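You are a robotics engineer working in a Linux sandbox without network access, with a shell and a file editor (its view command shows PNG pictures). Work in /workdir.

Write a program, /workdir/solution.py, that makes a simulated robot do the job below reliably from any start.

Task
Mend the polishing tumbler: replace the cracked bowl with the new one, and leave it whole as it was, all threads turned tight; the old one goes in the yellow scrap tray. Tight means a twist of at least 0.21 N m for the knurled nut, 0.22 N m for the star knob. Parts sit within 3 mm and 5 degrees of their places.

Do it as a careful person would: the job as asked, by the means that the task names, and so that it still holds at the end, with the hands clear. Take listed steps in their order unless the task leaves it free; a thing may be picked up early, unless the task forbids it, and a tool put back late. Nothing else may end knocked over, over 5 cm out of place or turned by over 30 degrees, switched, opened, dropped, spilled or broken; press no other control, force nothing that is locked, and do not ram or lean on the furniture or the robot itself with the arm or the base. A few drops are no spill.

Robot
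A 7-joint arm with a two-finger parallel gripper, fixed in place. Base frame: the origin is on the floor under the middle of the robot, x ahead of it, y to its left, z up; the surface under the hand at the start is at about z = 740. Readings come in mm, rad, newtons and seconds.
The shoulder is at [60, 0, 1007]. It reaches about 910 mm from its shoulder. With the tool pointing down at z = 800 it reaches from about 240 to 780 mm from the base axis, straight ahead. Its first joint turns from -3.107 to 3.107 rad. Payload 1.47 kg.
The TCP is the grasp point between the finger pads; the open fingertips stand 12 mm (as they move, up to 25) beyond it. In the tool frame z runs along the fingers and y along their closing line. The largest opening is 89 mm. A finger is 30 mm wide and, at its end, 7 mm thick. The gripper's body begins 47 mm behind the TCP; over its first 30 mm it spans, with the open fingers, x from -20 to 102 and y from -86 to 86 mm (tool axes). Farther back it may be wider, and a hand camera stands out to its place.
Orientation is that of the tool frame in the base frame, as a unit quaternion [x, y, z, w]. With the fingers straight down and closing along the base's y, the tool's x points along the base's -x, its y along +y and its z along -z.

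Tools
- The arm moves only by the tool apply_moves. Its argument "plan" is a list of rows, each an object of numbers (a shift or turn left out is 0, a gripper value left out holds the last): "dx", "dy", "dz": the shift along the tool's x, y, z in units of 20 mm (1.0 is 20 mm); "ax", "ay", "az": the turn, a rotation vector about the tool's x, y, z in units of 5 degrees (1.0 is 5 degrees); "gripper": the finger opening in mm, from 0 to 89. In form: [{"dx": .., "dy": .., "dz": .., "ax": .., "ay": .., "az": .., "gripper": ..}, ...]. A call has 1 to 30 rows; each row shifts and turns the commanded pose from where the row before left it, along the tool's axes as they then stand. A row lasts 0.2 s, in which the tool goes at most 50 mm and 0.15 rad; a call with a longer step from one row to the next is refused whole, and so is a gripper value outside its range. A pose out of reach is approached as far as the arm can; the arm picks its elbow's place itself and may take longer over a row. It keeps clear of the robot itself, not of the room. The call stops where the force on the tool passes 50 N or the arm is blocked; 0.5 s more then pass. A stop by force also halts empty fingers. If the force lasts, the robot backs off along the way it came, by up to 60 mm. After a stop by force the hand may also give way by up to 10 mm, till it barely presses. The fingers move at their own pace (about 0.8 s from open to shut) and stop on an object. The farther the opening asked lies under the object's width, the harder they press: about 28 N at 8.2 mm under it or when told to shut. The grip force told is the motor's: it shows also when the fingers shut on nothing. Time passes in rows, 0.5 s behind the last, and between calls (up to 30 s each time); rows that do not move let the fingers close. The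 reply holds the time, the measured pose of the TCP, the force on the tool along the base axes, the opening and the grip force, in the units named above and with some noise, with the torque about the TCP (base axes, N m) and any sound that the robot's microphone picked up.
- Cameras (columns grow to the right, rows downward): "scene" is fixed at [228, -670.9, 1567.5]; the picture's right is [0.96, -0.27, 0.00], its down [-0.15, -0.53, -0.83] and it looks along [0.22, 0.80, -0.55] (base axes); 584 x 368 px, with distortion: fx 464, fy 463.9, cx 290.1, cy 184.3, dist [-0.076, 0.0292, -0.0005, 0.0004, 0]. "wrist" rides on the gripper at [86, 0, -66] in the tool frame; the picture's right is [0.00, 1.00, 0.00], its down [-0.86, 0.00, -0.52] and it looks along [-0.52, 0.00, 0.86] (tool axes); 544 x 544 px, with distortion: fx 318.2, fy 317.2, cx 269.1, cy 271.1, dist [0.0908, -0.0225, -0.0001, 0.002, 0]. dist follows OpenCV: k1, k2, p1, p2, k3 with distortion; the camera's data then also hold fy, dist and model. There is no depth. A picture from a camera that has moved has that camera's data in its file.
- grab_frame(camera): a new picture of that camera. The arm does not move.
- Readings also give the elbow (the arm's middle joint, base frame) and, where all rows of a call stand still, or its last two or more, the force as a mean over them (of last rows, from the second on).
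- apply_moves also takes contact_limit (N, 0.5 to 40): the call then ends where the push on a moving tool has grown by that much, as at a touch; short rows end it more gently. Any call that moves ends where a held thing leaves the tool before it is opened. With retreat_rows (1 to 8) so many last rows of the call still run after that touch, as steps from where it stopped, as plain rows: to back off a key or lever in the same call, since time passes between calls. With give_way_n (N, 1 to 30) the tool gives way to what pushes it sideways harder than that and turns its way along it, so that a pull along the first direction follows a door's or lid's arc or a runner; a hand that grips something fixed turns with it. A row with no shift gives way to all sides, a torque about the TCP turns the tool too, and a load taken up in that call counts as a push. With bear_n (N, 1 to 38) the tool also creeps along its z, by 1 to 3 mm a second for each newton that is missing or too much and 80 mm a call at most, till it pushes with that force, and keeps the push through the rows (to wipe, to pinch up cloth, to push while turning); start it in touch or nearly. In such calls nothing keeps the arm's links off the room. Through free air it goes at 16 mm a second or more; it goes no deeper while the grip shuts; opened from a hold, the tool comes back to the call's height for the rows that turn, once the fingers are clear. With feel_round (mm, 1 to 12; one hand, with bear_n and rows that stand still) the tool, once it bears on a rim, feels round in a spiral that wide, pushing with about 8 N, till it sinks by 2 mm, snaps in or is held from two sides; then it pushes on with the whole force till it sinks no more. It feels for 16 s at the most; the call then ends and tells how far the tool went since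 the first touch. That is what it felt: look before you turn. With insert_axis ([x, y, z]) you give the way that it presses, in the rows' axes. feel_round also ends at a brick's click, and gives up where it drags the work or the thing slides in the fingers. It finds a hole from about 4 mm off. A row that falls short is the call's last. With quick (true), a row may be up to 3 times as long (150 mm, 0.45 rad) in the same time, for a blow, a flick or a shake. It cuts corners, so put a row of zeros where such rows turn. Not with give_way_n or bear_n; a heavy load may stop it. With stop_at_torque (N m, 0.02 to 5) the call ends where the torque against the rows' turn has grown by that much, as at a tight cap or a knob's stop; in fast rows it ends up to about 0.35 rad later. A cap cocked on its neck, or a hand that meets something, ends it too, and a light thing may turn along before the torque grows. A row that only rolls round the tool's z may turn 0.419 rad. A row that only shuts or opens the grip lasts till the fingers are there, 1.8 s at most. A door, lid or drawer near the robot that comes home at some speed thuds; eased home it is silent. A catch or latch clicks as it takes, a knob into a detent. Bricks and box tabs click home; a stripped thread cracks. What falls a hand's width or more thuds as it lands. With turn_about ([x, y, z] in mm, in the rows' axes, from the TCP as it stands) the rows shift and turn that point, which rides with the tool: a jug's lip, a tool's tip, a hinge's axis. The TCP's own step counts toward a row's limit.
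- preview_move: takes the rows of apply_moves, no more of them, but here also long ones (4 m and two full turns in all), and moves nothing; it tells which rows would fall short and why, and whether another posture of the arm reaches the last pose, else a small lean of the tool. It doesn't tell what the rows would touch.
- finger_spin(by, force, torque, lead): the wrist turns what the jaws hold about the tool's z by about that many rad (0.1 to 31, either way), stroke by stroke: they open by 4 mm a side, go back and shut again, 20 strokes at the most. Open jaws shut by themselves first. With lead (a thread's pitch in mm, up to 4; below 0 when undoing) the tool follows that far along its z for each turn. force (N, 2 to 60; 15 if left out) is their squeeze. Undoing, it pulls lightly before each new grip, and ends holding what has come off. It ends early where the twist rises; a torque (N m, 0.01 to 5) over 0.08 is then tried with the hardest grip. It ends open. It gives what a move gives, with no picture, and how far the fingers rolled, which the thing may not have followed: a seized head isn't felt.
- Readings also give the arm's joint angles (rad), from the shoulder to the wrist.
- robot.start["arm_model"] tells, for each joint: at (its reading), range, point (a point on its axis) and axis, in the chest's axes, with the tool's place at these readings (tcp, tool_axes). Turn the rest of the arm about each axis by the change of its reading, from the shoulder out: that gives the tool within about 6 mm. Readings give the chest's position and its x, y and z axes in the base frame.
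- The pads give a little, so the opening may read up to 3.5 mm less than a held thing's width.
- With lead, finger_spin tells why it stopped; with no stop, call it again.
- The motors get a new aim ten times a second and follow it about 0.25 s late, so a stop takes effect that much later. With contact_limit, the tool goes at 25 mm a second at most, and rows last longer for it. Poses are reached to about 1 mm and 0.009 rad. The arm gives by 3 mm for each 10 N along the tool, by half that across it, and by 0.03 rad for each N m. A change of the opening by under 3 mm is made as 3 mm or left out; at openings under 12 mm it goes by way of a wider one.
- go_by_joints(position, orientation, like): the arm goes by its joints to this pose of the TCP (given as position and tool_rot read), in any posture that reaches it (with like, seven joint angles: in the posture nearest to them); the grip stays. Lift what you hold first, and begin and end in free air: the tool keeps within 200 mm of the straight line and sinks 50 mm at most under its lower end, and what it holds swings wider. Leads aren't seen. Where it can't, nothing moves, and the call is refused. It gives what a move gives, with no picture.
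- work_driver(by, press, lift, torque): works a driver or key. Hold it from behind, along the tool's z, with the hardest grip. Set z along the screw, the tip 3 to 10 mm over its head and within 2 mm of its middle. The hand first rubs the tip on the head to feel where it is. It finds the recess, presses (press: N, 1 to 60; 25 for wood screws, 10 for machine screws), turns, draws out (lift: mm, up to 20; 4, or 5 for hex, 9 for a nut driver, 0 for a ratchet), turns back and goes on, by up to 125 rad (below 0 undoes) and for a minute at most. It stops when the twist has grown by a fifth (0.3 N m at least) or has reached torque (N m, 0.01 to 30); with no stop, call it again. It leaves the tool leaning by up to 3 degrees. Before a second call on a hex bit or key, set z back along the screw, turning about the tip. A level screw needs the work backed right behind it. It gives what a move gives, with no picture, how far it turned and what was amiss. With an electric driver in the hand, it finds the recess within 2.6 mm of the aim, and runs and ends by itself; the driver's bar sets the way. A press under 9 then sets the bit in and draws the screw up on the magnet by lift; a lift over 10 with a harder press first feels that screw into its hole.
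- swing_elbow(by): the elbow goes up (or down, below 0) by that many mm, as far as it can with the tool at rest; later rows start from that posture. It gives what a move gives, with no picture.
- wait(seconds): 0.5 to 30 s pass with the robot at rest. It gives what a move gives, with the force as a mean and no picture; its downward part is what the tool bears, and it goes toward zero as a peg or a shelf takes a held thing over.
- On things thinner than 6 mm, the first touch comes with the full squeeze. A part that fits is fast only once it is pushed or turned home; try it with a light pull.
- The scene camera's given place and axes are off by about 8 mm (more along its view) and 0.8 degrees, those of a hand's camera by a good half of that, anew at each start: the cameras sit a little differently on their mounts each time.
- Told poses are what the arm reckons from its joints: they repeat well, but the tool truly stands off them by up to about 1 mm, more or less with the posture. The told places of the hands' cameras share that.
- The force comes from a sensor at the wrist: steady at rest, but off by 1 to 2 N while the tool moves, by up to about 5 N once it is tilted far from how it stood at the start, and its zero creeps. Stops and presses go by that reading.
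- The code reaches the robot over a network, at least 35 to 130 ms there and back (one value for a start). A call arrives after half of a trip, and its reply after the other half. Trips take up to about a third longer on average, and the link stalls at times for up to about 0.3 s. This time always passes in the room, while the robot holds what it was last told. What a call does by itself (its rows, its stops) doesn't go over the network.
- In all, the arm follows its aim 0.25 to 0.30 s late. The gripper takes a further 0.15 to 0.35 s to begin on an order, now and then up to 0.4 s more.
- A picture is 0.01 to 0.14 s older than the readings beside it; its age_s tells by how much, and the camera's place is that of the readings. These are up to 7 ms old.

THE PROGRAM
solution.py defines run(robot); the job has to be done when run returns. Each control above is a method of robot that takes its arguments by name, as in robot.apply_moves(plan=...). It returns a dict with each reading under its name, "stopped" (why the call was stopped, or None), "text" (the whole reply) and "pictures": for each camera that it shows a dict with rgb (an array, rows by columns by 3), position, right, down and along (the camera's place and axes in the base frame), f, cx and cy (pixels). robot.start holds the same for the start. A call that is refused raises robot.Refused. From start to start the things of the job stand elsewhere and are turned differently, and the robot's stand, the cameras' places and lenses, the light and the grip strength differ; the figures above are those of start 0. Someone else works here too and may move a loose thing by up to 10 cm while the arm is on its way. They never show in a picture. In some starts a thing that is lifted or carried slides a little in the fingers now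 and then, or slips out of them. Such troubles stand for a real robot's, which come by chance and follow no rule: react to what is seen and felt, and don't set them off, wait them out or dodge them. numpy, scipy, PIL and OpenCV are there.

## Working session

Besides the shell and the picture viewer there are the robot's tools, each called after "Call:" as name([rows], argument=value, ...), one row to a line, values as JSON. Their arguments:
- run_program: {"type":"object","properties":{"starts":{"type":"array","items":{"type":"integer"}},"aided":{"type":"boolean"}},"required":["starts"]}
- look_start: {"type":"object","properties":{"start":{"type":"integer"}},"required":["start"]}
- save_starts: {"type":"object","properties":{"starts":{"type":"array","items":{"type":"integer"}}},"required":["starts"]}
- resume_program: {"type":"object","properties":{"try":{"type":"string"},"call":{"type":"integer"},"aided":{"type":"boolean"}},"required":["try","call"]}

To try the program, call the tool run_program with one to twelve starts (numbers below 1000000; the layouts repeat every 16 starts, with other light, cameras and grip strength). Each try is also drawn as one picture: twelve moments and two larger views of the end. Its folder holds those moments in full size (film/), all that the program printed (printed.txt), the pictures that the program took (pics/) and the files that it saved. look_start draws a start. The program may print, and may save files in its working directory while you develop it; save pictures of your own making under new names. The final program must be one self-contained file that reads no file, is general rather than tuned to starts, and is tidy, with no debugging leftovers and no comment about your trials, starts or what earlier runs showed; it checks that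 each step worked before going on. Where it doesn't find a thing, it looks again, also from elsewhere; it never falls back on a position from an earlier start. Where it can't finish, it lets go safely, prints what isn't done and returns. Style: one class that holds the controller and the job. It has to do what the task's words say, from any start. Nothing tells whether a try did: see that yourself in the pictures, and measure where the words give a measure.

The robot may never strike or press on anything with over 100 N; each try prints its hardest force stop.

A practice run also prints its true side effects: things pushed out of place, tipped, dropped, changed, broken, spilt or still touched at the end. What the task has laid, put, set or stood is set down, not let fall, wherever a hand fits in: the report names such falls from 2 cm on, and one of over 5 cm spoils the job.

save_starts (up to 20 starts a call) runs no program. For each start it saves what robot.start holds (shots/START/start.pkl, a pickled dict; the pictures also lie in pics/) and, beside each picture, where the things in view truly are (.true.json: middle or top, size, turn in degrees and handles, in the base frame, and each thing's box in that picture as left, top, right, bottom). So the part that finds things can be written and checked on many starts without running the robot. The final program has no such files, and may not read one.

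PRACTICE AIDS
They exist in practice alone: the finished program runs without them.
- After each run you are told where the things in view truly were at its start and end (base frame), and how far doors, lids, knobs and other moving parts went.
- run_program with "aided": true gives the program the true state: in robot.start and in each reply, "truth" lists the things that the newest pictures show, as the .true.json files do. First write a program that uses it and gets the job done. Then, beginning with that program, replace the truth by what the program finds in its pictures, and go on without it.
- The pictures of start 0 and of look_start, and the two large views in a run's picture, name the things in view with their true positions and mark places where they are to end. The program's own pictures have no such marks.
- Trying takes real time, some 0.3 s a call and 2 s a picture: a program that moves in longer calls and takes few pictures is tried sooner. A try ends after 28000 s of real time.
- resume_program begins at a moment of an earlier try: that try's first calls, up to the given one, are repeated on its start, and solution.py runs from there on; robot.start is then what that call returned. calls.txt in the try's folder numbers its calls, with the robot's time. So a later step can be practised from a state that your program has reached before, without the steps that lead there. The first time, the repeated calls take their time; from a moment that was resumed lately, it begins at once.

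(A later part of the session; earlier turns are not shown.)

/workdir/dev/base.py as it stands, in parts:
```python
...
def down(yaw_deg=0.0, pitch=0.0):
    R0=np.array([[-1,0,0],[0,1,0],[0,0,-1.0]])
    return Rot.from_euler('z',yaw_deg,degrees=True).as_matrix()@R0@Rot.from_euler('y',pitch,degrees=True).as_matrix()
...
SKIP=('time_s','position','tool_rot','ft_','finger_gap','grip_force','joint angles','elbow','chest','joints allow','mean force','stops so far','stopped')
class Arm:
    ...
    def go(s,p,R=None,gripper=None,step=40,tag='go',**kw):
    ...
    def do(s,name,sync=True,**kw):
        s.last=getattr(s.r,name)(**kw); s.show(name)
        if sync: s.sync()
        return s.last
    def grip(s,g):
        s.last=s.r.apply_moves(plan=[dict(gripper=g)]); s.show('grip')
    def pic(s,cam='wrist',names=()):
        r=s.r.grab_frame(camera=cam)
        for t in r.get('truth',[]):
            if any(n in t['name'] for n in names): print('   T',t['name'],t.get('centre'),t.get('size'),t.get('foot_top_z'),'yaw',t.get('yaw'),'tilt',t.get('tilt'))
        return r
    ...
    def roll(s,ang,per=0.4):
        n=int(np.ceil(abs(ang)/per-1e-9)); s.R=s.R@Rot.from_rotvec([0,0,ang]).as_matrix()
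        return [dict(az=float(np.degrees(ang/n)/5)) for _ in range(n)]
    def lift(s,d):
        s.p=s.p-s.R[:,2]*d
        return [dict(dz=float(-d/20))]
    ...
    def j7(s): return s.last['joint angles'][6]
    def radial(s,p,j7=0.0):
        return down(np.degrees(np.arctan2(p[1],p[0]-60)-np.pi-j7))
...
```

View /workdir/pics/b.png

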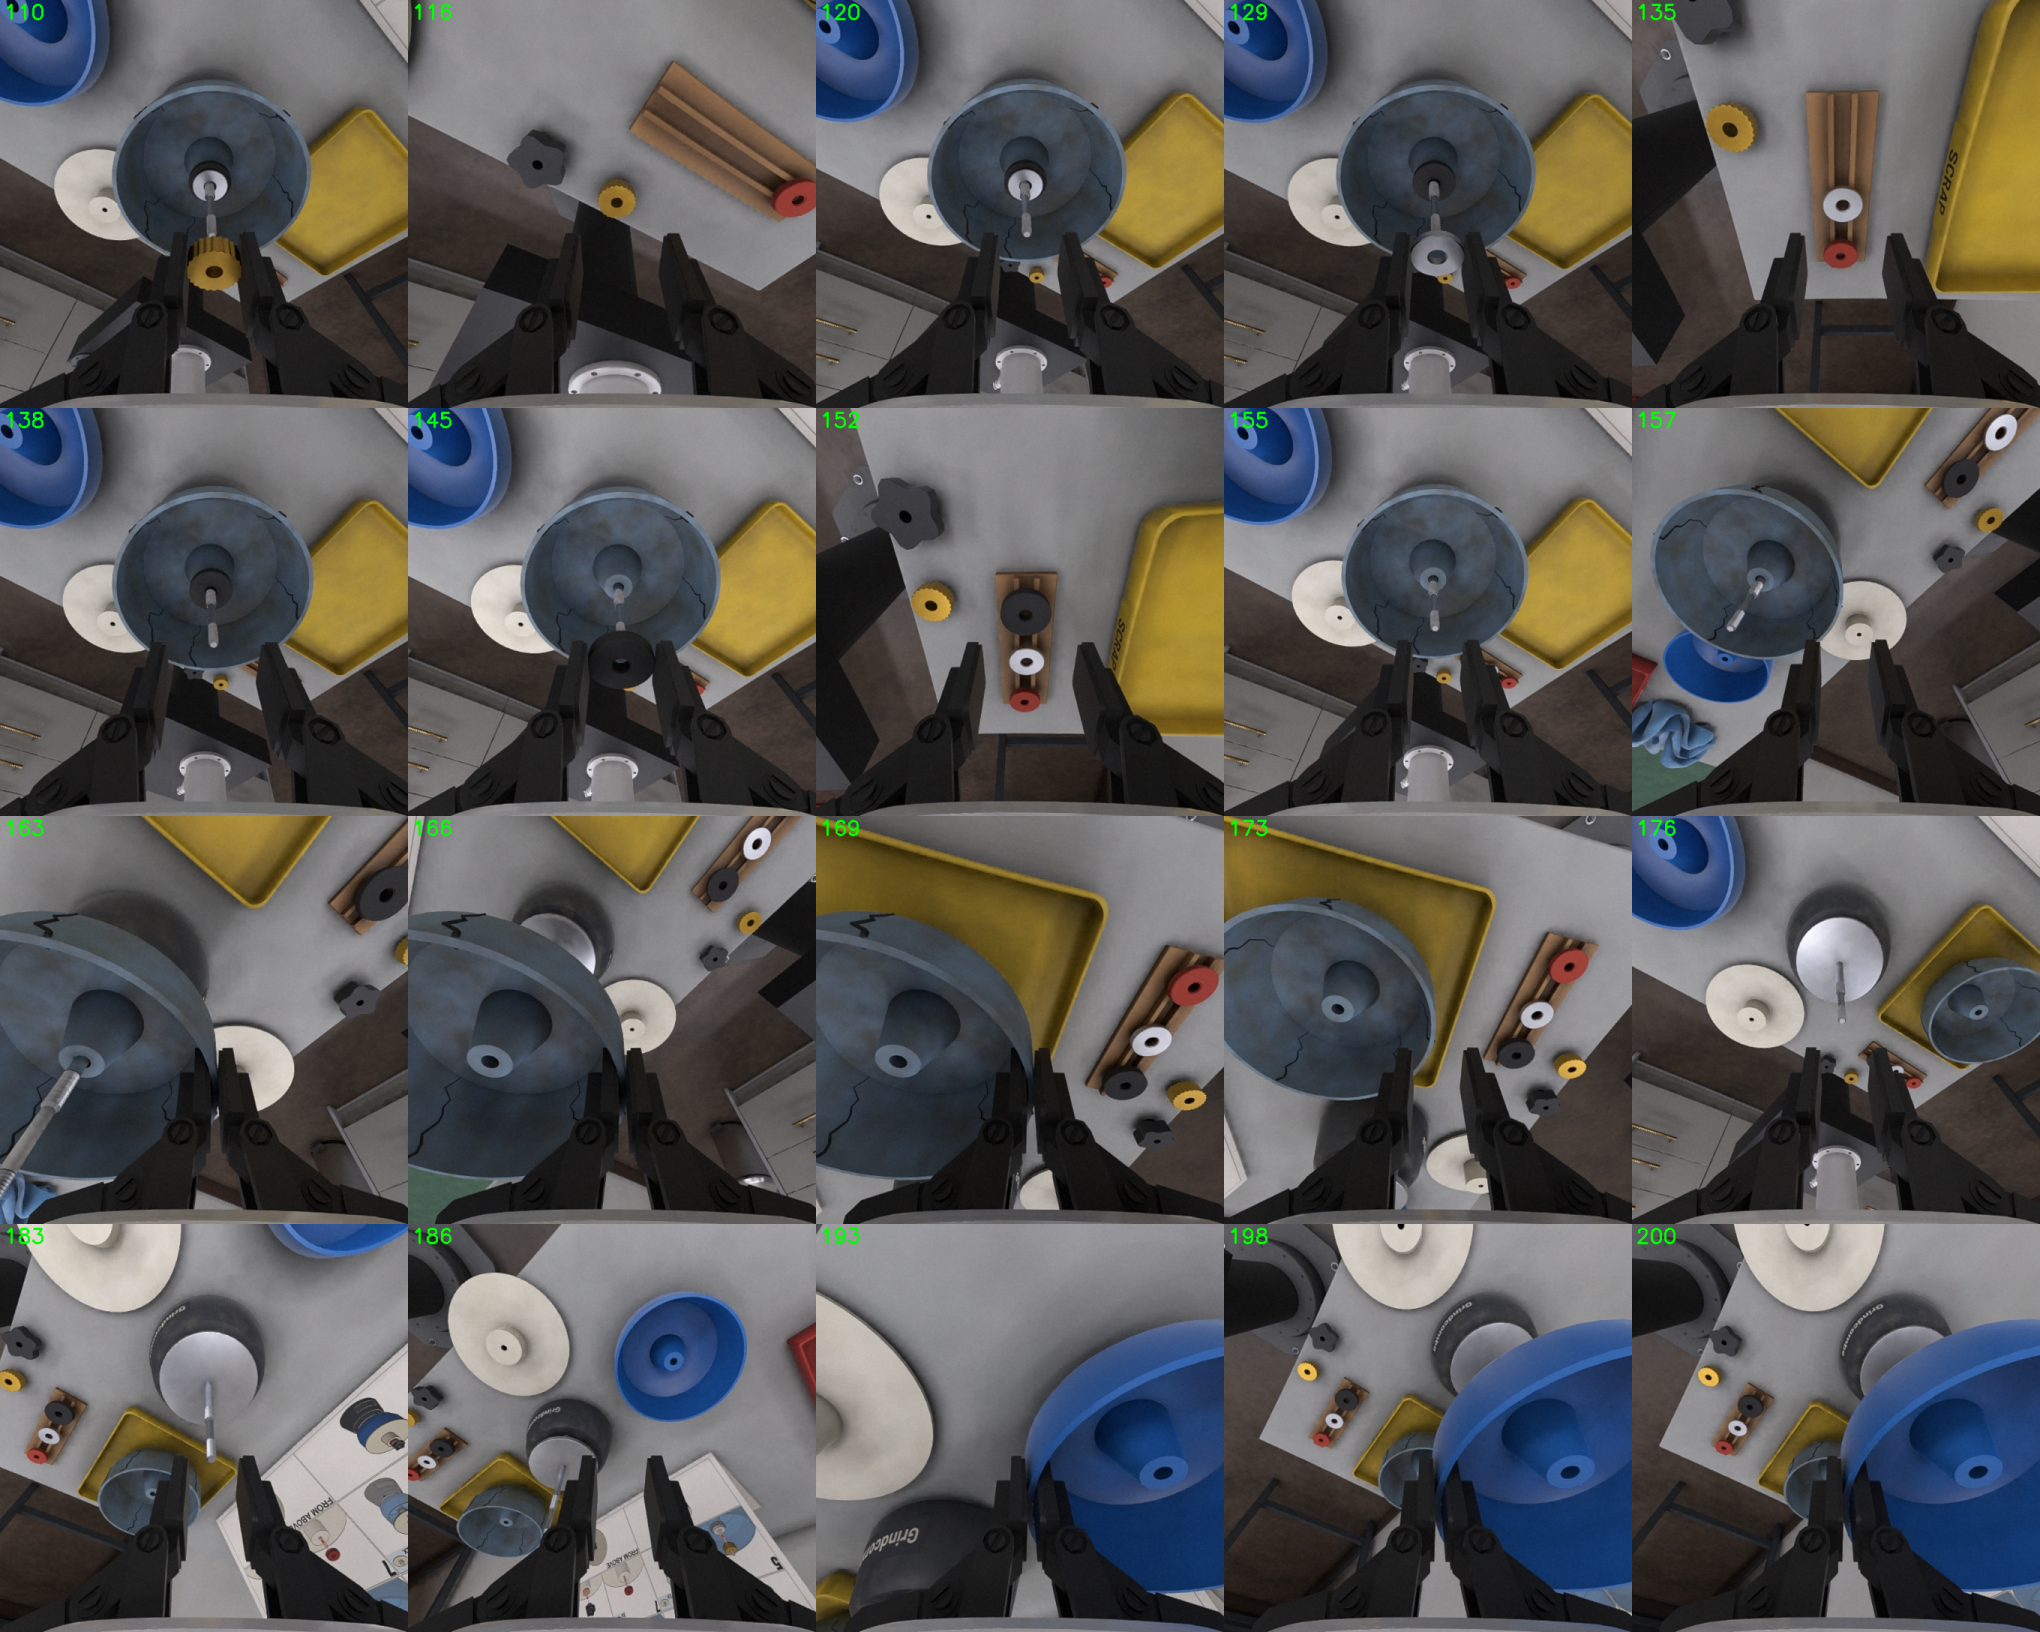

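```bash
cd /workdir; cat dev/base.py > solution.py; cat >> solution.py <<'EOF'
def run(robot):
    a=Arm(robot)
    C=np.array([509,336.0])
    Y=a.radial(C,0)
    def probe(G,ztouch,offs,lim=2):
        for o in offs:
            g=G+np.array(o)
            a.go([*a.p[:2],ztouch+7],tag='  up'); a.go([*g,ztouch+5],tag='  over'); a.go([*g,ztouch-7],contact_limit=lim,tag='PROBE %s'%(o,))
        a.go([*a.p[:2],ztouch+7],tag='  up'); a.go([*G,ztouch+5],tag='  over')
    def screw(op,cl):
        for i in range(14):
            if i==0: rows=a.lift(-0.7)+a.roll(4.4)
            else: rows=[dict(gripper=op)]+a.lift(-0.7)+a.roll(-4.4)+[dict(gripper=cl)]; a.run(rows,'back'); rows=a.roll(4.4)
            r=a.run(rows,'in%d'%i,stop_at_torque=0.08)
            if r['stopped']: break
        else: raise RuntimeError('never tight')
        a.pic(names=['nut','knob'])
        for k in range(25):
            if a.j7()>2.3:
                a.run([dict(gripper=op)]+a.roll(-3)+[dict(gripper=cl)],'back')
            if a.last['ft_torque'][2]>0.33: break
            a.run(a.roll(0.06),'tight')
        a.run([{},{},{}],'hold'); a.grip(op); a.pic(names=['nut','knob'])
    u=(C-[60,0])/np.linalg.norm(C-[60,0]); G=C-73.5*u
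    probe(G,1023,[(1.5,0),(0,2.0),(-2.5,0),(3.5,0)])
    a.go([*G,890],contact_limit=4); a.pic(names=['new']); a.grip(26); a.go([*G,985]); a.pic(names=['new'])
    # rubber
    W=[388,155]
    a.go([*W,985],down(-90),gripper=48); a.go([*W,781.5]); a.grip(31); a.go([*W,985]); a.go([*C,985],Y); a.pic(names=['rubber'])
    probe(C,974.5,[(1.0,0),(0,2.0),(3,0)])
    a.go([*C,895],contact_limit=3); a.grip(48); a.go([*C,985]); a.pic(names=['rubber'])
    W=[389,108]
    a.go([*W,985],down(-90),gripper=42); a.go([*W,778.5]); a.grip(0); a.go([*W,985]); a.go([*C,985],Y); a.pic(names=['steel'])
    probe(C,971.5,[(1.0,0),(0,2.0),(3,0)])
    a.go([*C,895],contact_limit=3); a.grip(42); a.go([*C,985]); a.pic(names=['steel'])
    W=[321,161]
    a.go([*W,985],a.radial(W,0),gripper=42); a.go([*W,766]); a.grip(0); a.go([*W,985]); a.go([*C,985],a.radial(C,-2.2)); a.pic(names=['nut'])
    probe(C,972,[(1.0,0),(0,2.0),(3,0)])
    a.go([*C,905],contact_limit=3); a.pic(names=['nut'])
    screw(37,0)
    a.go([*C,1000])
    W=[345,380]
    a.go([*W,1000],a.radial(W,-1.3),gripper=60); a.go([*W,790]); a.go([*W,778.5],contact_limit=3); a.grip(0); a.go([*W,1000]); a.go([*C,1000],Y); a.pic(names=['lid'])
    probe(C,984.5,[(1.0,0),(0,2.0),(3,0)])
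    a.go([*C,920],contact_limit=4); a.grip(60); a.go([*C,985]); a.pic(names=['lid'])
    W=[388,60]
    a.go([*W,985],down(-90),gripper=42); a.go([*W,778.5]); a.grip(0); a.go([*W,985]); a.go([*C,985],Y); a.pic(names=['red'])
    probe(C,971.5,[(1.0,0),(0,2.0),(3,0)])
    a.go([*C,945],contact_limit=3); a.grip(42); a.go([*C,985]); a.pic(names=['red'])
    W=[321,220]
    a.go([*W,985],a.radial(W,0),gripper=50); a.go([*W,766.3]); a.grip(0); a.go([*W,985]); a.go([*C,985],a.radial(C,-2.2)); a.pic(names=['knob'])
    probe(C,972,[(1.0,0),(0,2.0),(3,0)])
    a.go([*C,955],contact_limit=3); a.pic(names=['knob'])
    screw(47,0)
    a.go([*C,1020]); a.pic(names=[''])
EOF
```

```text
(no output)
```

Call:
resume_program(try="007_start0", call=167, aided=true)

```text
start 0: the program ran to its end; ended at 593 s after 207 calls; force stops 0; side effects: none; picture: runs/008_start0/film.png
truly, at the start (base frame, mm): tumbler base middle [509.0, 336.0, 843.0], turned -91.0 degrees; new bowl middle [489.0, 541.0, 775.0], turned -52.0 degrees; tumbler lid middle [509.0, 336.0, 907.0], turned -91.0 degrees; red fibre washer middle [509.0, 336.0, 928.0], turned -91.0 degrees; star knob middle [509.0, 336.0, 941.0], turned -91.0 degrees; cracked bowl middle [509.0, 336.0, 860.0], turned -91.0 degrees; yellow scrap tray top [560.0, 126.0, 744.0], turned 92.0 degrees; ribbed washer rest middle [388.0, 110.0, 746.0], turned -90.0 degrees
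truly, at the end (base frame, mm): tumbler base middle [509.0, 336.0, 843.0], turned -91.0 degrees; new bowl middle [510.0, 336.0, 860.0], turned -68.0 degrees; tumbler lid middle [510.0, 336.0, 907.0], turned 103.0 degrees; red fibre washer middle [509.0, 336.0, 928.0], turned -98.0 degrees; star knob middle [509.0, 336.0, 941.0], turned 1.0 degrees; cracked bowl middle [560.0, 126.0, 779.0], turned -112.0 degrees; yellow scrap tray top [560.0, 126.0, 744.0], turned 92.0 degrees; tumbler leaflet middle [799.0, 307.0, 873.0], turned -86.0 degrees; yellow scrap tray middle [560.0, 126.0, 752.0], turned -88.0 degrees; ribbed washer rest middle [388.0, 110.0, 746.0], turned -90.0 degrees
0.3, 0.7, -0.2] T [-0.02, 0.02, 0.22] g 37.7 28.1 j7 0.342 
tight 586.1 [508.6, 336.1, 955.4] err [ 0.  -0.1 -0.1] [ 0.  -0.1  0.3] F [-1.1, -0.8, 0.9] T [-0.33, -0.1, 0.18] g 37.7 28.2 j7 0.403 
tight 586.9 [508.6, 336.1, 955.4] err [ 0.  -0.1 -0.1] [ 0.  -0.1  0.1] F [-0.5, -1.2, 0.0] T [0.26, -0.06, 0.11] g 37.7 28.2 j7 0.463 
tight 587.7 [508.6, 336.0, 955.4] err [ 0.  -0.2 -0.1] [ 0.  -0.1  0.6] F [0.0, 1.0, 0.0] T [0.0, -0.01, 0.33] g 37.7 28.1 j7 0.513 
tight 588.4 [508.6, 336.0, 955.4] err [ 0.  -0.2 -0.1] [ 0.1 -0.   0.6] F [-1.1, -1.3, 0.5] T [-0.08, -0.04, 0.23] g 37.7 28.1 j7 0.571 
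tight 589.2 [508.5, 336.0, 955.3] err [-0.1 -0.2 -0.2] [ 0.1 -0.   0.5] F [-0.2, -0.8, 0.0] T [0.06, -0.02, 0.37] g 37.7 27.7 j7 0.632 
hold 590.4 [508.5, 336.0, 955.3] err [-0.1 -0.2 -0.2] [ 0.1 -0.   0.1] F [-1.4, -1.6, 0.7] T [0.06, -0.11, 0.04] g 37.7 28.8 j7 0.639 
grip 591.6 [508.5, 336.0, 955.4] err [-0.1 -0.2 -0.1] [ 0.1 -0.1  0.1] F [-0.3, 0.1, 0.0] T [0.0, -0.01, 0.01] g 46.2 0.1 j7 0.639 
   T knurled nut [509.0, 336.0, 899.0] [28.0, 28.0, 16.0] [891.0, 907.0] yaw 93.0 tilt 0
   T star knob [509.0, 336.0, 941.0] [38.0, 38.0, 20.0] [931.0, 951.0] yaw 1.0 tilt 0
go 592.6 [509.3, 335.7, 1020.2] err [ 0.3 -0.3  0.2] [-0.1  0.1  0.1] F [-0.3, 0.0, -0.5] T [0.01, -0.01, 0.01] g 46.2 0.0 j7 0.642 
   T tumbler base [509.0, 336.0, 843.0] [148.0, 148.0, 206.0] [740.0, 946.0] yaw -91.0 tilt 0
   T new bowl [510.0, 336.0, 860.0] [151.0, 151.0, 70.0] [825.0, 895.0] yaw -68.0 tilt 0
   T rubber cushion [509.0, 336.0, 875.0] [36.0, 36.0, 8.0] [871.0, 879.0] yaw -94.0 tilt 0
   T thick steel washer [509.0, 337.0, 881.0] [29.0, 29.0, 5.0] [879.0, 884.0] yaw -92.0 tilt 0
   T tumbler lid [510.0, 336.0, 907.0] [156.0, 156.0, 36.0] [889.0, 925.0] yaw 103.0 tilt 0
   T red fibre washer [509.0, 336.0, 928.0] [28.0, 28.0, 6.0] [925.0, 931.0] yaw -98.0 tilt 0
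   T knurled nut [509.0, 336.0, 899.0] [28.0, 28.0, 16.0] [891.0, 907.0] yaw 93.0 tilt 0
   T star knob [509.0, 336.0, 941.0] [38.0, 38.0, 20.0] [931.0, 951.0] yaw 1.0 tilt 0
   T cracked bowl [560.0, 126.0, 779.0] [151.0, 151.0, 70.0] [744.0, 814.0] yaw -112.0 tilt 0
   T yellow scrap tray None [190.0, 190.0] None yaw 92.0 tilt None
   T tumbler leaflet [799.0, 307.0, 873.0] [420.0, 193.0, 265.0] [740.0, 1005.0] yaw -86.0 tilt 0
   T yellow scrap tray [560.0, 126.0, 752.0] [200.0, 200.0, 25.0] [740.0, 765.0] yaw -88.0 tilt 0
   T ribbed washer rest [388.0, 110.0, 746.0] [140.0, 44.0, 13.0] [740.0, 753.0] yaw -90.0 tilt 0
```

```bash
cd /workdir; grep -v '^  up\|^  over\|^go\|^grip\|^back\|washer rest' runs/008*/printed.txt | sed 's/err .*F \[/F [/' | cut -c1-150 | head -120
```

```text
PROBE (1.5, 0) 312.4 [451.5, 291.5, 1016.2] F [-0.2, 0.2, -1.5] T [-0.08, 0.09, 0.01] g 5.1 26.8 j7 -1.56 
PROBE (0, 2.0) 315.9 [449.9, 292.8, 1015.9] F [-0.2, 0.2, -1.3] T [-0.09, 0.09, 0.01] g 5.1 26.4 j7 -1.557 
PROBE (-2.5, 0) 318.5 [447.7, 290.9, 1015.6] F [0.1, 0.4, -1.4] T [-0.04, 0.07, 0.02] g 5.1 27.0 j7 -1.562 
PROBE (3.5, 0) 321.1 [452.7, 290.8, 1015.6] F [-0.3, 0.0, -1.4] T [-0.04, 0.07, 0.01] g 5.1 27.1 j7 -1.562 
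   T new bowl [509.0, 335.0, 899.0] [151.0, 151.0, 70.0] [863.0, 935.0] yaw -68.0 tilt 1
   T new bowl [510.0, 336.0, 860.0] [151.0, 151.0, 70.0] [825.0, 895.0] yaw -68.0 tilt 0
   T rubber cushion [512.0, 337.0, 959.0] [36.0, 36.0, 8.0] [954.0, 963.0] yaw -89.0 tilt 1
PROBE (1.0, 0) 340.8 [510.3, 335.0, 975.6] F [-0.2, -0.1, 0.0] T [0.02, -0.01, 0.0] g 34.3 9.7 j7 0.124 stopped in row 1: the force on the tool change
PROBE (0, 2.0) 343.5 [509.1, 338.5, 974.5] F [-0.1, 0.0, 0.2] T [0.01, 0.01, 0.01] g 34.3 9.5 j7 0.131 stopped in row 1: the force on the tool changed
PROBE (3, 0) 346.2 [511.9, 336.0, 974.2] F [-0.2, 0.1, 0.2] T [0.0, 0.0, 0.01] g 34.3 9.5 j7 0.124 stopped in row 1: the force on the tool changed by 
   T rubber cushion [508.0, 336.0, 875.0] [36.0, 36.0, 8.0] [871.0, 879.0] yaw -94.0 tilt 0
   T thick steel washer [510.0, 336.0, 963.0] [29.0, 29.0, 5.0] [960.0, 965.0] yaw -90.0 tilt 0
PROBE (1.0, 0) 363.7 [509.9, 335.7, 969.8] F [-0.4, 0.2, 0.1] T [-0.03, -0.03, 0.01] g 28.9 28.5 j7 0.11 stopped in row 1: the force on the tool chang
PROBE (0, 2.0) 366.4 [509.5, 337.0, 969.6] F [-0.3, 0.3, -0.1] T [-0.03, -0.02, 0.01] g 28.9 28.5 j7 0.113 stopped in row 1: the force on the tool cha
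PROBE (3, 0) 369.1 [511.3, 336.6, 970.4] F [-0.2, 0.1, 0.3] T [-0.02, -0.01, 0.01] g 28.9 27.9 j7 0.11 stopped in row 1: the force on the tool changed
   T thick steel washer [509.0, 336.0, 881.0] [29.0, 29.0, 5.0] [879.0, 884.0] yaw -92.0 tilt 0
   T knurled nut [511.0, 336.0, 968.0] [28.0, 28.0, 16.0] [960.0, 976.0] yaw -2.0 tilt 1
PROBE (1.0, 0) 389.8 [509.9, 336.4, 971.1] F [-0.9, -0.4, -0.1] T [0.03, 0.03, 0.01] g 26.9 27.9 j7 -2.121 stopped in row 1: the force on the tool cha
PROBE (0, 2.0) 392.6 [509.1, 337.2, 970.1] F [-0.9, -0.6, -0.2] T [0.03, 0.01, 0.01] g 26.9 28.3 j7 -2.117 stopped in row 1: the force on the tool cha
PROBE (3, 0) 395.3 [512.1, 335.8, 971.2] F [-0.7, -0.2, 0.7] T [-0.01, -0.01, 0.0] g 26.9 28.0 j7 -2.121 stopped in row 1: the force on the tool chang
   T knurled nut [511.0, 336.0, 953.0] [28.0, 28.0, 16.0] [944.0, 961.0] yaw -1.0 tilt 1
in0 401.2 [509.0, 336.5, 969.1] F [-1.9, -1.8, -1.0] T [-0.02, -0.03, 0.0] g 26.9 27.8 j7 2.18 
in1 407.4 [509.3, 336.8, 970.4] F [-0.3, -0.3, 0.7] T [0.04, 0.03, 0.0] g 0.0 21.6 j7 -1.471 stopped in row 3: the held thing left the tool; the comma
   T knurled nut [509.0, 336.0, 899.0] [28.0, 28.0, 16.0] [891.0, 907.0] yaw 93.0 tilt 0
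   T star knob [321.0, 220.0, 750.0] [38.0, 38.0, 20.0] [740.0, 760.0] yaw -104.0 tilt 0
tight 408.2 [509.3, 336.7, 970.4] F [-0.4, -0.5, 0.3] T [0.05, -0.01, 0.01] g 0.0 21.9 j7 -1.415 
tight 409.0 [509.1, 336.9, 970.4] F [-0.3, -0.3, 0.1] T [0.05, -0.02, 0.01] g 0.0 21.7 j7 -1.361 
tight 409.7 [509.1, 336.9, 970.4] F [-0.4, 0.3, 0.0] T [-0.04, -0.03, 0.0] g 0.0 21.6 j7 -1.3 
tight 410.5 [509.3, 336.7, 970.4] F [-0.2, -0.2, 0.2] T [0.04, 0.0, 0.0] g 0.0 22.0 j7 -1.237 
tight 411.3 [509.3, 336.7, 970.4] F [-0.5, -0.2, 0.0] T [0.04, -0.04, 0.01] g 0.0 22.2 j7 -1.182 
tight 412.1 [509.3, 336.7, 970.4] F [-0.4, -0.1, 0.2] T [0.02, -0.03, 0.0] g 0.0 22.1 j7 -1.126 
tight 412.9 [509.2, 336.9, 970.4] F [-0.4, -0.1, 0.1] T [0.02, -0.03, 0.01] g 0.0 21.6 j7 -1.066 
tight 413.6 [509.2, 336.9, 970.5] F [-0.4, 0.0, 0.1] T [0.0, -0.03, 0.01] g 0.0 21.8 j7 -1.007 
tight 414.4 [509.3, 336.8, 970.5] F [-0.5, 0.0, -0.1] T [0.01, -0.04, 0.01] g 0.0 21.5 j7 -0.951 
tight 415.2 [509.4, 336.7, 970.5] F [-0.2, 0.1, 0.2] T [-0.02, 0.0, 0.0] g 0.0 22.0 j7 -0.887 
tight 416.0 [509.4, 336.8, 970.5] F [-0.2, 0.0, -0.1] T [0.0, 0.0, 0.01] g 0.0 22.0 j7 -0.833 
tight 416.8 [509.4, 336.8, 970.5] F [-0.2, 0.1, 0.0] T [-0.01, -0.01, 0.01] g 0.0 21.8 j7 -0.773 
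tight 417.5 [509.4, 336.8, 970.6] F [-0.2, -0.1, 0.1] T [0.02, 0.0, 0.01] g 0.0 21.7 j7 -0.714 
tight 418.3 [509.5, 336.8, 970.6] F [-0.5, -0.2, 0.2] T [0.03, -0.05, 0.01] g 0.0 21.9 j7 -0.658 
tight 419.1 [509.5, 336.7, 970.6] F [-0.1, -0.1, 0.1] T [0.03, 0.02, 0.01] g 0.0 21.8 j7 -0.595 
tight 419.9 [509.5, 336.7, 970.6] F [-0.4, -0.1, 0.1] T [0.02, -0.04, 0.01] g 0.0 21.6 j7 -0.539 
tight 420.6 [509.6, 336.7, 970.7] F [0.0, 0.0, 0.2] T [0.0, 0.04, 0.01] g 0.0 21.6 j7 -0.48 
tight 421.4 [509.6, 336.7, 970.7] F [-0.1, 0.2, 0.1] T [-0.02, 0.02, 0.01] g 0.0 22.3 j7 -0.421 
tight 422.2 [509.6, 336.7, 970.7] F [-0.4, -0.2, 0.1] T [0.04, -0.03, 0.01] g 0.0 21.4 j7 -0.365 
tight 423.0 [509.5, 336.8, 970.7] F [-0.1, 0.2, 0.1] T [-0.02, 0.01, 0.01] g 0.0 21.9 j7 -0.309 
tight 423.8 [509.5, 336.8, 970.7] F [-0.1, 0.2, 0.1] T [-0.02, 0.01, 0.01] g 0.0 21.6 j7 -0.25 
tight 424.6 [509.5, 337.0, 970.4] F [-0.4, -0.4, 0.3] T [0.03, -0.02, 0.01] g 0.0 21.4 j7 -0.187 
tight 425.3 [509.6, 337.3, 970.4] F [-0.4, -0.1, -0.1] T [0.01, -0.04, 0.01] g 0.0 22.2 j7 -0.126 
tight 426.1 [509.6, 337.3, 970.4] F [-0.4, -0.3, 0.0] T [0.05, -0.03, 0.01] g 0.0 22.0 j7 -0.07 
tight 426.9 [509.4, 337.2, 970.4] F [-0.4, 0.2, 0.1] T [-0.03, -0.02, 0.01] g 0.0 21.7 j7 -0.009 
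hold 428.1 [509.5, 337.0, 970.4] F [-0.5, 0.2, 0.3] T [-0.03, -0.04, 0.01] g 0.0 21.7 j7 -0.009 
   T knurled nut [509.0, 336.0, 899.0] [28.0, 28.0, 16.0] [891.0, 907.0] yaw 93.0 tilt 0
   T star knob [321.0, 220.0, 750.0] [38.0, 38.0, 20.0] [740.0, 760.0] yaw -104.0 tilt 0
   T tumbler lid [511.0, 337.0, 980.0] [156.0, 156.0, 36.0] [962.0, 998.0] yaw 104.0 tilt 0
PROBE (1.0, 0) 445.8 [509.6, 335.8, 977.2] F [-0.3, -0.2, -0.8] T [0.02, -0.01, 0.0] g 42.8 27.9 j7 0.026 
PROBE (0, 2.0) 448.4 [509.1, 338.0, 976.6] F [-0.6, -0.2, -0.8] T [0.03, -0.05, 0.0] g 42.8 27.7 j7 0.031 
PROBE (3, 0) 451.1 [511.8, 335.6, 977.4] F [-0.7, -0.1, -0.7] T [0.02, -0.07, 0.01] g 42.8 27.7 j7 0.024 
   T tumbler lid [510.0, 336.0, 907.0] [156.0, 156.0, 36.0] [889.0, 925.0] yaw 103.0 tilt 0
   T red fibre washer [510.0, 337.0, 962.0] [28.0, 28.0, 6.0] [959.0, 966.0] yaw -98.0 tilt 0
PROBE (1.0, 0) 470.6 [510.9, 336.2, 971.1] F [-0.4, -0.2, 0.3] T [0.0, -0.02, 0.0] g 27.2 28.0 j7 0.031 stopped in row 1: the force on the tool change
PROBE (0, 2.0) 473.4 [508.9, 338.6, 971.2] F [-0.6, -0.3, 0.4] T [0.03, -0.05, 0.0] g 26.9 27.7 j7 0.037 stopped in row 1: the force on the tool chang
PROBE (3, 0) 476.1 [512.0, 336.1, 971.1] F [-0.4, 0.0, 0.5] T [-0.02, -0.01, 0.0] g 27.2 28.2 j7 0.031 stopped in row 1: the force on the tool changed
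   T red fibre washer [510.0, 336.0, 928.0] [28.0, 28.0, 6.0] [925.0, 931.0] yaw -98.0 tilt 0
   T star knob [508.0, 335.0, 970.0] [38.0, 38.0, 20.0] [959.0, 980.0] yaw 20.0 tilt 1
PROBE (1.0, 0) 497.5 [509.5, 335.3, 965.5] F [-0.5, -0.1, -0.1] T [0.02, -0.04, 0.0] g 37.7 27.1 j7 -2.166 
PROBE (0, 2.0) 500.3 [509.1, 337.4, 971.0] F [-0.8, -0.7, 1.4] T [-0.07, -0.07, 0.0] g 37.7 28.0 j7 -2.162 stopped in row 1: the force on the tool cha
PROBE (3, 0) 503.1 [512.1, 335.5, 971.8] F [-0.6, -0.2, 0.5] T [0.0, -0.04, 0.0] g 37.7 27.3 j7 -2.168 stopped in row 1: the force on the tool changed
   T star knob [509.0, 336.0, 947.0] [38.0, 38.0, 20.0] [937.0, 957.0] yaw 20.0 tilt 0
in0 511.2 [508.4, 336.8, 962.0] F [-0.9, 0.1, -0.5] T [0.0, -0.06, 0.02] g 37.7 26.9 j7 2.124 
in1 520.5 [508.3, 335.7, 960.9] F [-1.7, -2.1, -0.3] T [0.03, -0.1, 0.0] g 37.7 27.9 j7 2.133 
in2 529.0 [508.6, 336.3, 959.6] F [0.5, -0.6, 0.0] T [-0.01, -0.05, 0.04] g 36.7 27.4 j7 2.128 
in3 538.9 [508.6, 336.3, 959.3] F [0.2, -0.1, -0.3] T [-0.03, -0.01, 0.0] g 37.7 28.3 j7 2.131 
in4 546.9 [508.3, 336.1, 958.4] F [-0.2, -0.5, -0.2] T [0.02, -0.04, 0.01] g 37.1 27.8 j7 2.124 
in5 556.1 [508.4, 335.6, 957.1] F [-2.0, -2.6, 0.1] T [-0.01, -0.09, 0.04] g 37.7 27.5 j7 2.126 
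in6 565.6 [508.4, 336.2, 957.5] F [-0.7, -0.1, 0.0] T [-0.01, -0.07, 0.03] g 37.7 27.9 j7 2.122 
in7 574.4 [508.4, 336.2, 956.6] F [-0.5, -0.5, -0.5] T [0.03, -0.11, 0.04] g 36.7 27.9 j7 2.129 
in8 582.2 [508.6, 336.2, 955.5] F [-0.8, -0.9, -0.1] T [0.02, -0.16, -0.09] g 37.7 27.5 j7 0.113 stopped in row 8: the torque grew by the amount asked
   T knurled nut [509.0, 336.0, 899.0] [28.0, 28.0, 16.0] [891.0, 907.0] yaw 93.0 tilt 0
   T star knob [509.0, 336.0, 941.0] [38.0, 38.0, 20.0] [931.0, 951.0] yaw 30.0 tilt 0
tight 583.0 [508.6, 336.1, 955.5] F [-1.5, 0.1, 0.0] T [-0.27, -0.26, 0.11] g 37.7 27.7 j7 0.171 
tight 583.8 [508.6, 336.1, 955.5] F [-1.4, 0.7, -0.1] T [-0.1, -0.11, 0.16] g 37.7 27.8 j7 0.225 
tight 584.5 [508.6, 336.1, 955.5] F [0.1, -1.6, -0.3] T [0.26, -0.05, -0.06] g 37.7 28.3 j7 0.29 
tight 585.3 [508.6, 336.1, 955.5] F [-0.3, 0.7, -0.2] T [-0.02, 0.02, 0.22] g 37.7 28.1 j7 0.342 
tight 586.1 [508.6, 336.1, 955.4] F [-1.1, -0.8, 0.9] T [-0.33, -0.1, 0.18] g 37.7 28.2 j7 0.403 
tight 586.9 [508.6, 336.1, 955.4] F [-0.5, -1.2, 0.0] T [0.26, -0.06, 0.11] g 37.7 28.2 j7 0.463 
tight 587.7 [508.6, 336.0, 955.4] F [0.0, 1.0, 0.0] T [0.0, -0.01, 0.33] g 37.7 28.1 j7 0.513 
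tight 588.4 [508.6, 336.0, 955.4] F [-1.1, -1.3, 0.5] T [-0.08, -0.04, 0.23] g 37.7 28.1 j7 0.571 
tight 589.2 [508.5, 336.0, 955.3] F [-0.2, -0.8, 0.0] T [0.06, -0.02, 0.37] g 37.7 27.7 j7 0.632 
hold 590.4 [508.5, 336.0, 955.3] F [-1.4, -1.6, 0.7] T [0.06, -0.11, 0.04] g 37.7 28.8 j7 0.639 
   T knurled nut [509.0, 336.0, 899.0] [28.0, 28.0, 16.0] [891.0, 907.0] yaw 93.0 tilt 0
   T star knob [509.0, 336.0, 941.0] [38.0, 38.0, 20.0] [931.0, 951.0] yaw 1.0 tilt 0
   T tumbler base [509.0, 336.0, 843.0] [148.0, 148.0, 206.0] [740.0, 946.0] yaw -91.0 tilt 0
   T new bowl [510.0, 336.0, 860.0] [151.0, 151.0, 70.0] [825.0, 895.0] yaw -68.0 tilt 0
   T rubber cushion [509.0, 336.0, 875.0] [36.0, 36.0, 8.0] [871.0, 879.0] yaw -94.0 tilt 0
   T thick steel washer [509.0, 337.0, 881.0] [29.0, 29.0, 5.0] [879.0, 884.0] yaw -92.0 tilt 0
   T tumbler lid [510.0, 336.0, 907.0] [156.0, 156.0, 36.0] [889.0, 925.0] yaw 103.0 tilt 0
   T red fibre washer [509.0, 336.0, 928.0] [28.0, 28.0, 6.0] [925.0, 931.0] yaw -98.0 tilt 0
   T knurled nut [509.0, 336.0, 899.0] [28.0, 28.0, 16.0] [891.0, 907.0] yaw 93.0 tilt 0
   T star knob [509.0, 336.0, 941.0] [38.0, 38.0, 20.0] [931.0, 951.0] yaw 1.0 tilt 0
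   T cracked bowl [560.0, 126.0, 779.0] [151.0, 151.0, 70.0] [744.0, 814.0] yaw -112.0 tilt 0
   T yellow scrap tray None [190.0, 190.0] None yaw 92.0 tilt None
   T tumbler leaflet [799.0, 307.0, 873.0] [420.0, 193.0, 265.0] [740.0, 1005.0] yaw -86.0 tilt 0
   T yellow scrap tray [560.0, 126.0, 752.0] [200.0, 200.0, 25.0] [740.0, 765.0] yaw -88.0 tilt 0
```

```bash
cd /workdir; cat dev/base.py > solution.py; cat >> solution.py <<'EOF'
def run(robot):
    a=Arm(robot)
    C=np.array([509,336.0])
    nut=robot.start['time_s']>50
    Y=a.radial(C,0.0)
    op=37 if nut else 47
    nm=['nut'] if nut else ['knob']
    a.go([*C,1000],Y,gripper=op)
    a.go([*C,910.5 if nut else 957.5],Y)
    def curve(step,n,tag):
        out=[]
        for k in range(n):
            r=a.last=robot.apply_moves(plan=a.roll(step))
            out.append(r['ft_torque'][2])
            extra=[x for x in r['text'].split('\n') if not x.startswith(SKIP)]
            if extra: print(k,extra)
        print(tag,out,'j7',a.j7(),r['finger_gap']); a.pic(names=nm)
    a.grip(0); a.pic(names=nm)
    curve(-0.07,14,'undo as found')
    a.do('finger_spin',by=3,force=25,torque=0.3,lead=1.0); print(a.last['text']); a.pic(names=nm)
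    a.run(a.roll(-a.j7())); a.grip(0)
    curve(-0.07,12,'undo')
    a.run(a.roll(-0.3))
    for tq in (0.1,0.2,0.3,0.3):
        a.run(a.roll(1.2,0.06),'slow %g'%tq,stop_at_torque=tq); print(a.last['stopped']); a.pic(names=nm)
    a.run([dict(gripper=op)]+a.roll(-1-a.j7())+[dict(gripper=0)])
    curve(0.1,12,'over')
    curve(0.1,12,'over')
    a.grip(op)
EOF
```

```text
(no output)
```

Call:
run_program(starts=[0], aided=true)

```text
start 0: the program ran to its end; ended at 78 s after 73 calls; force stops 0; side effects: none; picture: runs/009_start0/film.png
truly, at the start (base frame, mm): tumbler base middle [509.0, 336.0, 843.0], turned -91.0 degrees; new bowl middle [489.0, 541.0, 775.0], turned -52.0 degrees; tumbler lid middle [509.0, 336.0, 907.0], turned -91.0 degrees; red fibre washer middle [509.0, 336.0, 928.0], turned -91.0 degrees; star knob middle [509.0, 336.0, 941.0], turned -91.0 degrees; cracked bowl middle [509.0, 336.0, 860.0], turned -91.0 degrees; yellow scrap tray top [560.0, 126.0, 744.0], turned 92.0 degrees; ribbed washer rest middle [388.0, 110.0, 746.0], turned -90.0 degrees
truly, at the end (base frame, mm): tumbler base middle [508.0, 336.0, 843.0], turned -113.0 degrees; new bowl middle [489.0, 541.0, 775.0], turned -52.0 degrees; tumbler lid middle [508.0, 336.0, 907.0], turned -113.0 degrees; red fibre washer middle [508.0, 336.0, 928.0], turned -113.0 degrees; star knob middle [508.0, 336.0, 941.0], turned -113.0 degrees; cracked bowl middle [508.0, 336.0, 860.0], turned -113.0 degrees; yellow scrap tray top [560.0, 126.0, 744.0], turned 92.0 degrees; yellow scrap tray middle [560.0, 126.0, 752.0], turned -88.0 degrees; tumbler leaflet middle [799.0, 307.0, 873.0], turned -86.0 degrees; ribbed washer rest middle [388.0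, 110.0, 746.0], turned -90.0 degrees
 j7 -0.012 
undo [-0.26, -0.29, -0.3, -0.25, -0.19, -0.13, -0.08, -0.05, -0.02, -0.02, -0.01, -0.01] j7 -0.833 36.7
   T star knob [509.0, 336.0, 941.0] [38.0, 38.0, 20.0] [931.0, 951.0] yaw -47.0 tilt 0
run 45.2 [508.2, 335.8, 957.7] err [0.1 0.  0.2] [-0.1 -0.  -0.1] F [0.4, 0.3, 0.2] T [-0.03, 0.06, 0.0] g 36.7 27.8 j7 -1.124 
slow 0.1 48.8 [508.1, 335.8, 957.5] err [0. 0. 0.] [ 0.1 -0.3 31.8] F [0.2, 0.4, 0.2] T [-0.05, 0.04, -0.1] g 36.7 27.9 j7 -0.494 stopped in row 12: the torque grew by the amount asked; the commanded 
stopped in row 12: the torque grew by the amount asked; the commanded pose is now the measured one
   T star knob [509.0, 336.0, 941.0] [38.0, 38.0, 20.0] [931.0, 951.0] yaw -67.0 tilt 0
slow 0.2 50.4 [508.1, 335.8, 957.5] err [0. 0. 0.] [ 0.  -0.3 60.6] F [-0.1, 0.3, 0.0] T [-0.02, 0.0, -0.18] g 36.7 27.5 j7 -0.354 stopped in row 3: the torque grew by the amount asked; the commanded p
stopped in row 3: the torque grew by the amount asked; the commanded pose is now the measured one
   T star knob [509.0, 336.0, 941.0] [38.0, 38.0, 20.0] [931.0, 951.0] yaw -75.0 tilt 0
slow 0.3 51.9 [508.1, 335.8, 957.5] err [0. 0. 0.] [-0.1 -0.3 61. ] F [-0.3, 0.5, -0.2] T [-0.02, 0.0, -0.25] g 36.7 28.0 j7 -0.222 stopped in row 3: the torque grew by the amount asked; the commanded p
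stopped in row 3: the torque grew by the amount asked; the commanded pose is now the measured one
   T star knob [509.0, 336.0, 941.0] [38.0, 38.0, 20.0] [931.0, 951.0] yaw -83.0 tilt 0
slow 0.3 53.0 [508.1, 335.8, 957.5] err [0. 0. 0.] [ 0.1 -0.2 66. ] F [0.0, 0.6, -0.1] T [-0.04, 0.06, -0.28] g 36.7 28.2 j7 -0.175 stopped in row 3: the torque grew by the amount asked; the commanded p
stopped in row 3: the torque grew by the amount asked; the commanded pose is now the measured one
   T star knob [509.0, 336.0, 941.0] [38.0, 38.0, 20.0] [931.0, 951.0] yaw -86.0 tilt 0
run 56.5 [508.2, 335.8, 957.7] err [0.1 0.  0.2] [-0.1  0.   0.7] F [-0.3, 0.3, 0.2] T [-0.05, 0.02, 0.01] g 38.1 28.1 j7 -0.99 
over [0.42, 0.34, 0.18, 0.7, 0.64, 0.5, 0.42, 0.29, 0.47, 0.87, 0.54, 0.44] j7 0.171 38.1
   T star knob [508.0, 335.0, 941.0] [38.0, 38.0, 20.0] [931.0, 951.0] yaw -93.0 tilt 0
over [0.33, 0.18, 0.76, 0.59, 0.5, 0.38, 0.22, 0.63, 0.64, 0.52, 0.33, 0.44] j7 1.346 37.1
   T star knob [508.0, 336.0, 941.0] [38.0, 38.0, 20.0] [931.0, 951.0] yaw -113.0 tilt 0
grip 78.2 [508.4, 336.2, 957.9] err [0.3 0.4 0.4] [-0.3 -0.1  0.8] F [0.1, 0.5, 0.1] T [-0.06, 0.01, 0.0] g 46.9 0.1 j7 1.358
```

Call:
resume_program(try="006_start0", call=65, aided=true)

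```text
start 0: the program ran to its end; ended at 200 s after 73 calls; force stops 0; side effects: none; picture: runs/010_start0/film.png
truly, at the start (base frame, mm): tumbler base middle [509.0, 336.0, 843.0], turned -91.0 degrees; new bowl middle [489.0, 541.0, 775.0], turned -52.0 degrees; tumbler lid middle [509.0, 336.0, 907.0], turned -91.0 degrees; red fibre washer middle [509.0, 336.0, 928.0], turned -91.0 degrees; star knob middle [509.0, 336.0, 941.0], turned -91.0 degrees; cracked bowl middle [509.0, 336.0, 860.0], turned -91.0 degrees; yellow scrap tray top [560.0, 126.0, 744.0], turned 92.0 degrees; ribbed washer rest middle [388.0, 110.0, 746.0], turned -90.0 degrees
truly, at the end (base frame, mm): tumbler base middle [509.0, 336.0, 843.0], turned -91.0 degrees; new bowl middle [489.0, 541.0, 775.0], turned -52.0 degrees; rubber cushion middle [510.0, 336.0, 875.0], turned -89.0 degrees; thick steel washer middle [510.0, 336.0, 881.0], turned -89.0 degrees; tumbler lid middle [345.0, 380.0, 758.0], turned -166.0 degrees; red fibre washer middle [387.0, 60.0, 756.0], turned -44.0 degrees; knurled nut middle [509.0, 336.0, 892.0], turned -91.0 degrees; star knob middle [321.0, 220.0, 750.0], turned -104.0 degrees; cracked bowl middle [510.0, 336.0, 860.0], turned -90.0 degrees; yellow scrap tray top [560.0, 126.0, 744.0], turned 92.0 degrees; yellow scrap tray middle [560.0, 126.0, 752.0], turned -88.0 degrees; tumbler leaflet middle [799.0, 307.0, 873.0], turned -86.0 degrees; ribbed washer rest middle [388.0, 110.0, 746.0], turned -90.0 degrees
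 -0.17, -0.12, -0.06, -0.03, -0.01, -0.01, -0.01] j7 -0.829 27.2
   T knurled nut [509.0, 336.0, 892.0] [28.0, 28.0, 16.0] [884.0, 900.0] yaw -50.0 tilt 0
run 170.3 [508.3, 336.4, 909.5] err [ 0.  -0.4  0. ] [ 0.1  0.1 -0.3] F [-0.4, 0.5, 0.0] T [-0.07, 0.02, 0.01] g 27.2 27.7 j7 -1.119 
slow 0.1 173.3 [508.6, 336.4, 909.4] err [ 0.3 -0.4 -0.1] [-0.1 -0.  31.3] F [0.0, 0.1, 0.1] T [-0.03, 0.01, -0.12] g 27.2 28.2 j7 -0.492 stopped in row 12: the torque grew by the amount asked; the commanded 
stopped in row 12: the torque grew by the amount asked; the commanded pose is now the measured one
   T knurled nut [509.0, 336.0, 892.0] [28.0, 28.0, 16.0] [884.0, 900.0] yaw -69.0 tilt 0
slow 0.2 174.6 [508.6, 336.3, 909.4] err [ 0.  -0.1  0. ] [-0.1 -0.1 62.8] F [0.0, 0.6, 0.3] T [-0.04, 0.06, -0.14] g 27.2 27.8 j7 -0.393 stopped in row 3: the torque grew by the amount asked; the commanded p
stopped in row 3: the torque grew by the amount asked; the commanded pose is now the measured one
   T knurled nut [509.0, 336.0, 892.0] [28.0, 28.0, 16.0] [884.0, 900.0] yaw -75.0 tilt 0
slow 0.3 176.0 [508.8, 336.5, 909.4] err [0.2 0.2 0. ] [-0.1 -0.1 61.4] F [0.1, 0.3, -0.1] T [-0.04, -0.01, -0.17] g 26.9 27.7 j7 -0.269 stopped in row 3: the torque grew by the amount asked; the commanded p
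stopped in row 3: the torque grew by the amount asked; the commanded pose is now the measured one
   T knurled nut [509.0, 336.0, 892.0] [28.0, 28.0, 16.0] [884.0, 900.0] yaw -81.0 tilt 0
slow 0.3 177.1 [508.9, 336.5, 909.3] err [ 0.1  0.  -0.1] [-0.1 -0.1 66. ] F [0.0, 0.6, 0.1] T [-0.06, 0.01, -0.29] g 26.9 27.7 j7 -0.22 stopped in row 3: the torque grew by the amount asked; the commanded p
stopped in row 3: the torque grew by the amount asked; the commanded pose is now the measured one
   T knurled nut [509.0, 336.0, 892.0] [28.0, 28.0, 16.0] [884.0, 900.0] yaw -84.0 tilt 0
run 179.9 [508.4, 336.2, 909.5] err [-0.5 -0.3  0.2] [0.1 0.1 0.5] F [-2.1, -1.0, 0.3] T [0.0, 0.06, 0.02] g 27.9 28.0 j7 -0.977 
over [0.18, 0.04, 0.31, 0.36, 0.36, 0.26, 0.19, 0.11, 0.24, 0.47, 0.28, 0.22] j7 0.169 27.9
   T knurled nut [509.0, 336.0, 892.0] [28.0, 28.0, 16.0] [884.0, 900.0] yaw -91.0 tilt 0
over [0.13, 0.17, 0.39, 0.31, 0.23, 0.16, 0.08, 0.38, 0.3, 0.27, 0.18, 0.1] j7 1.333 27.5
   T knurled nut [509.0, 336.0, 892.0] [28.0, 28.0, 16.0] [884.0, 900.0] yaw -91.0 tilt 0
grip 199.9 [509.0, 336.3, 909.0] err [ 0.1 -0.2 -0.3] [-0.   0.2  0.8] F [-0.1, 0.3, 0.0] T [-0.04, 0.0, 0.01] g 37.1 0.1 j7 1.333
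```

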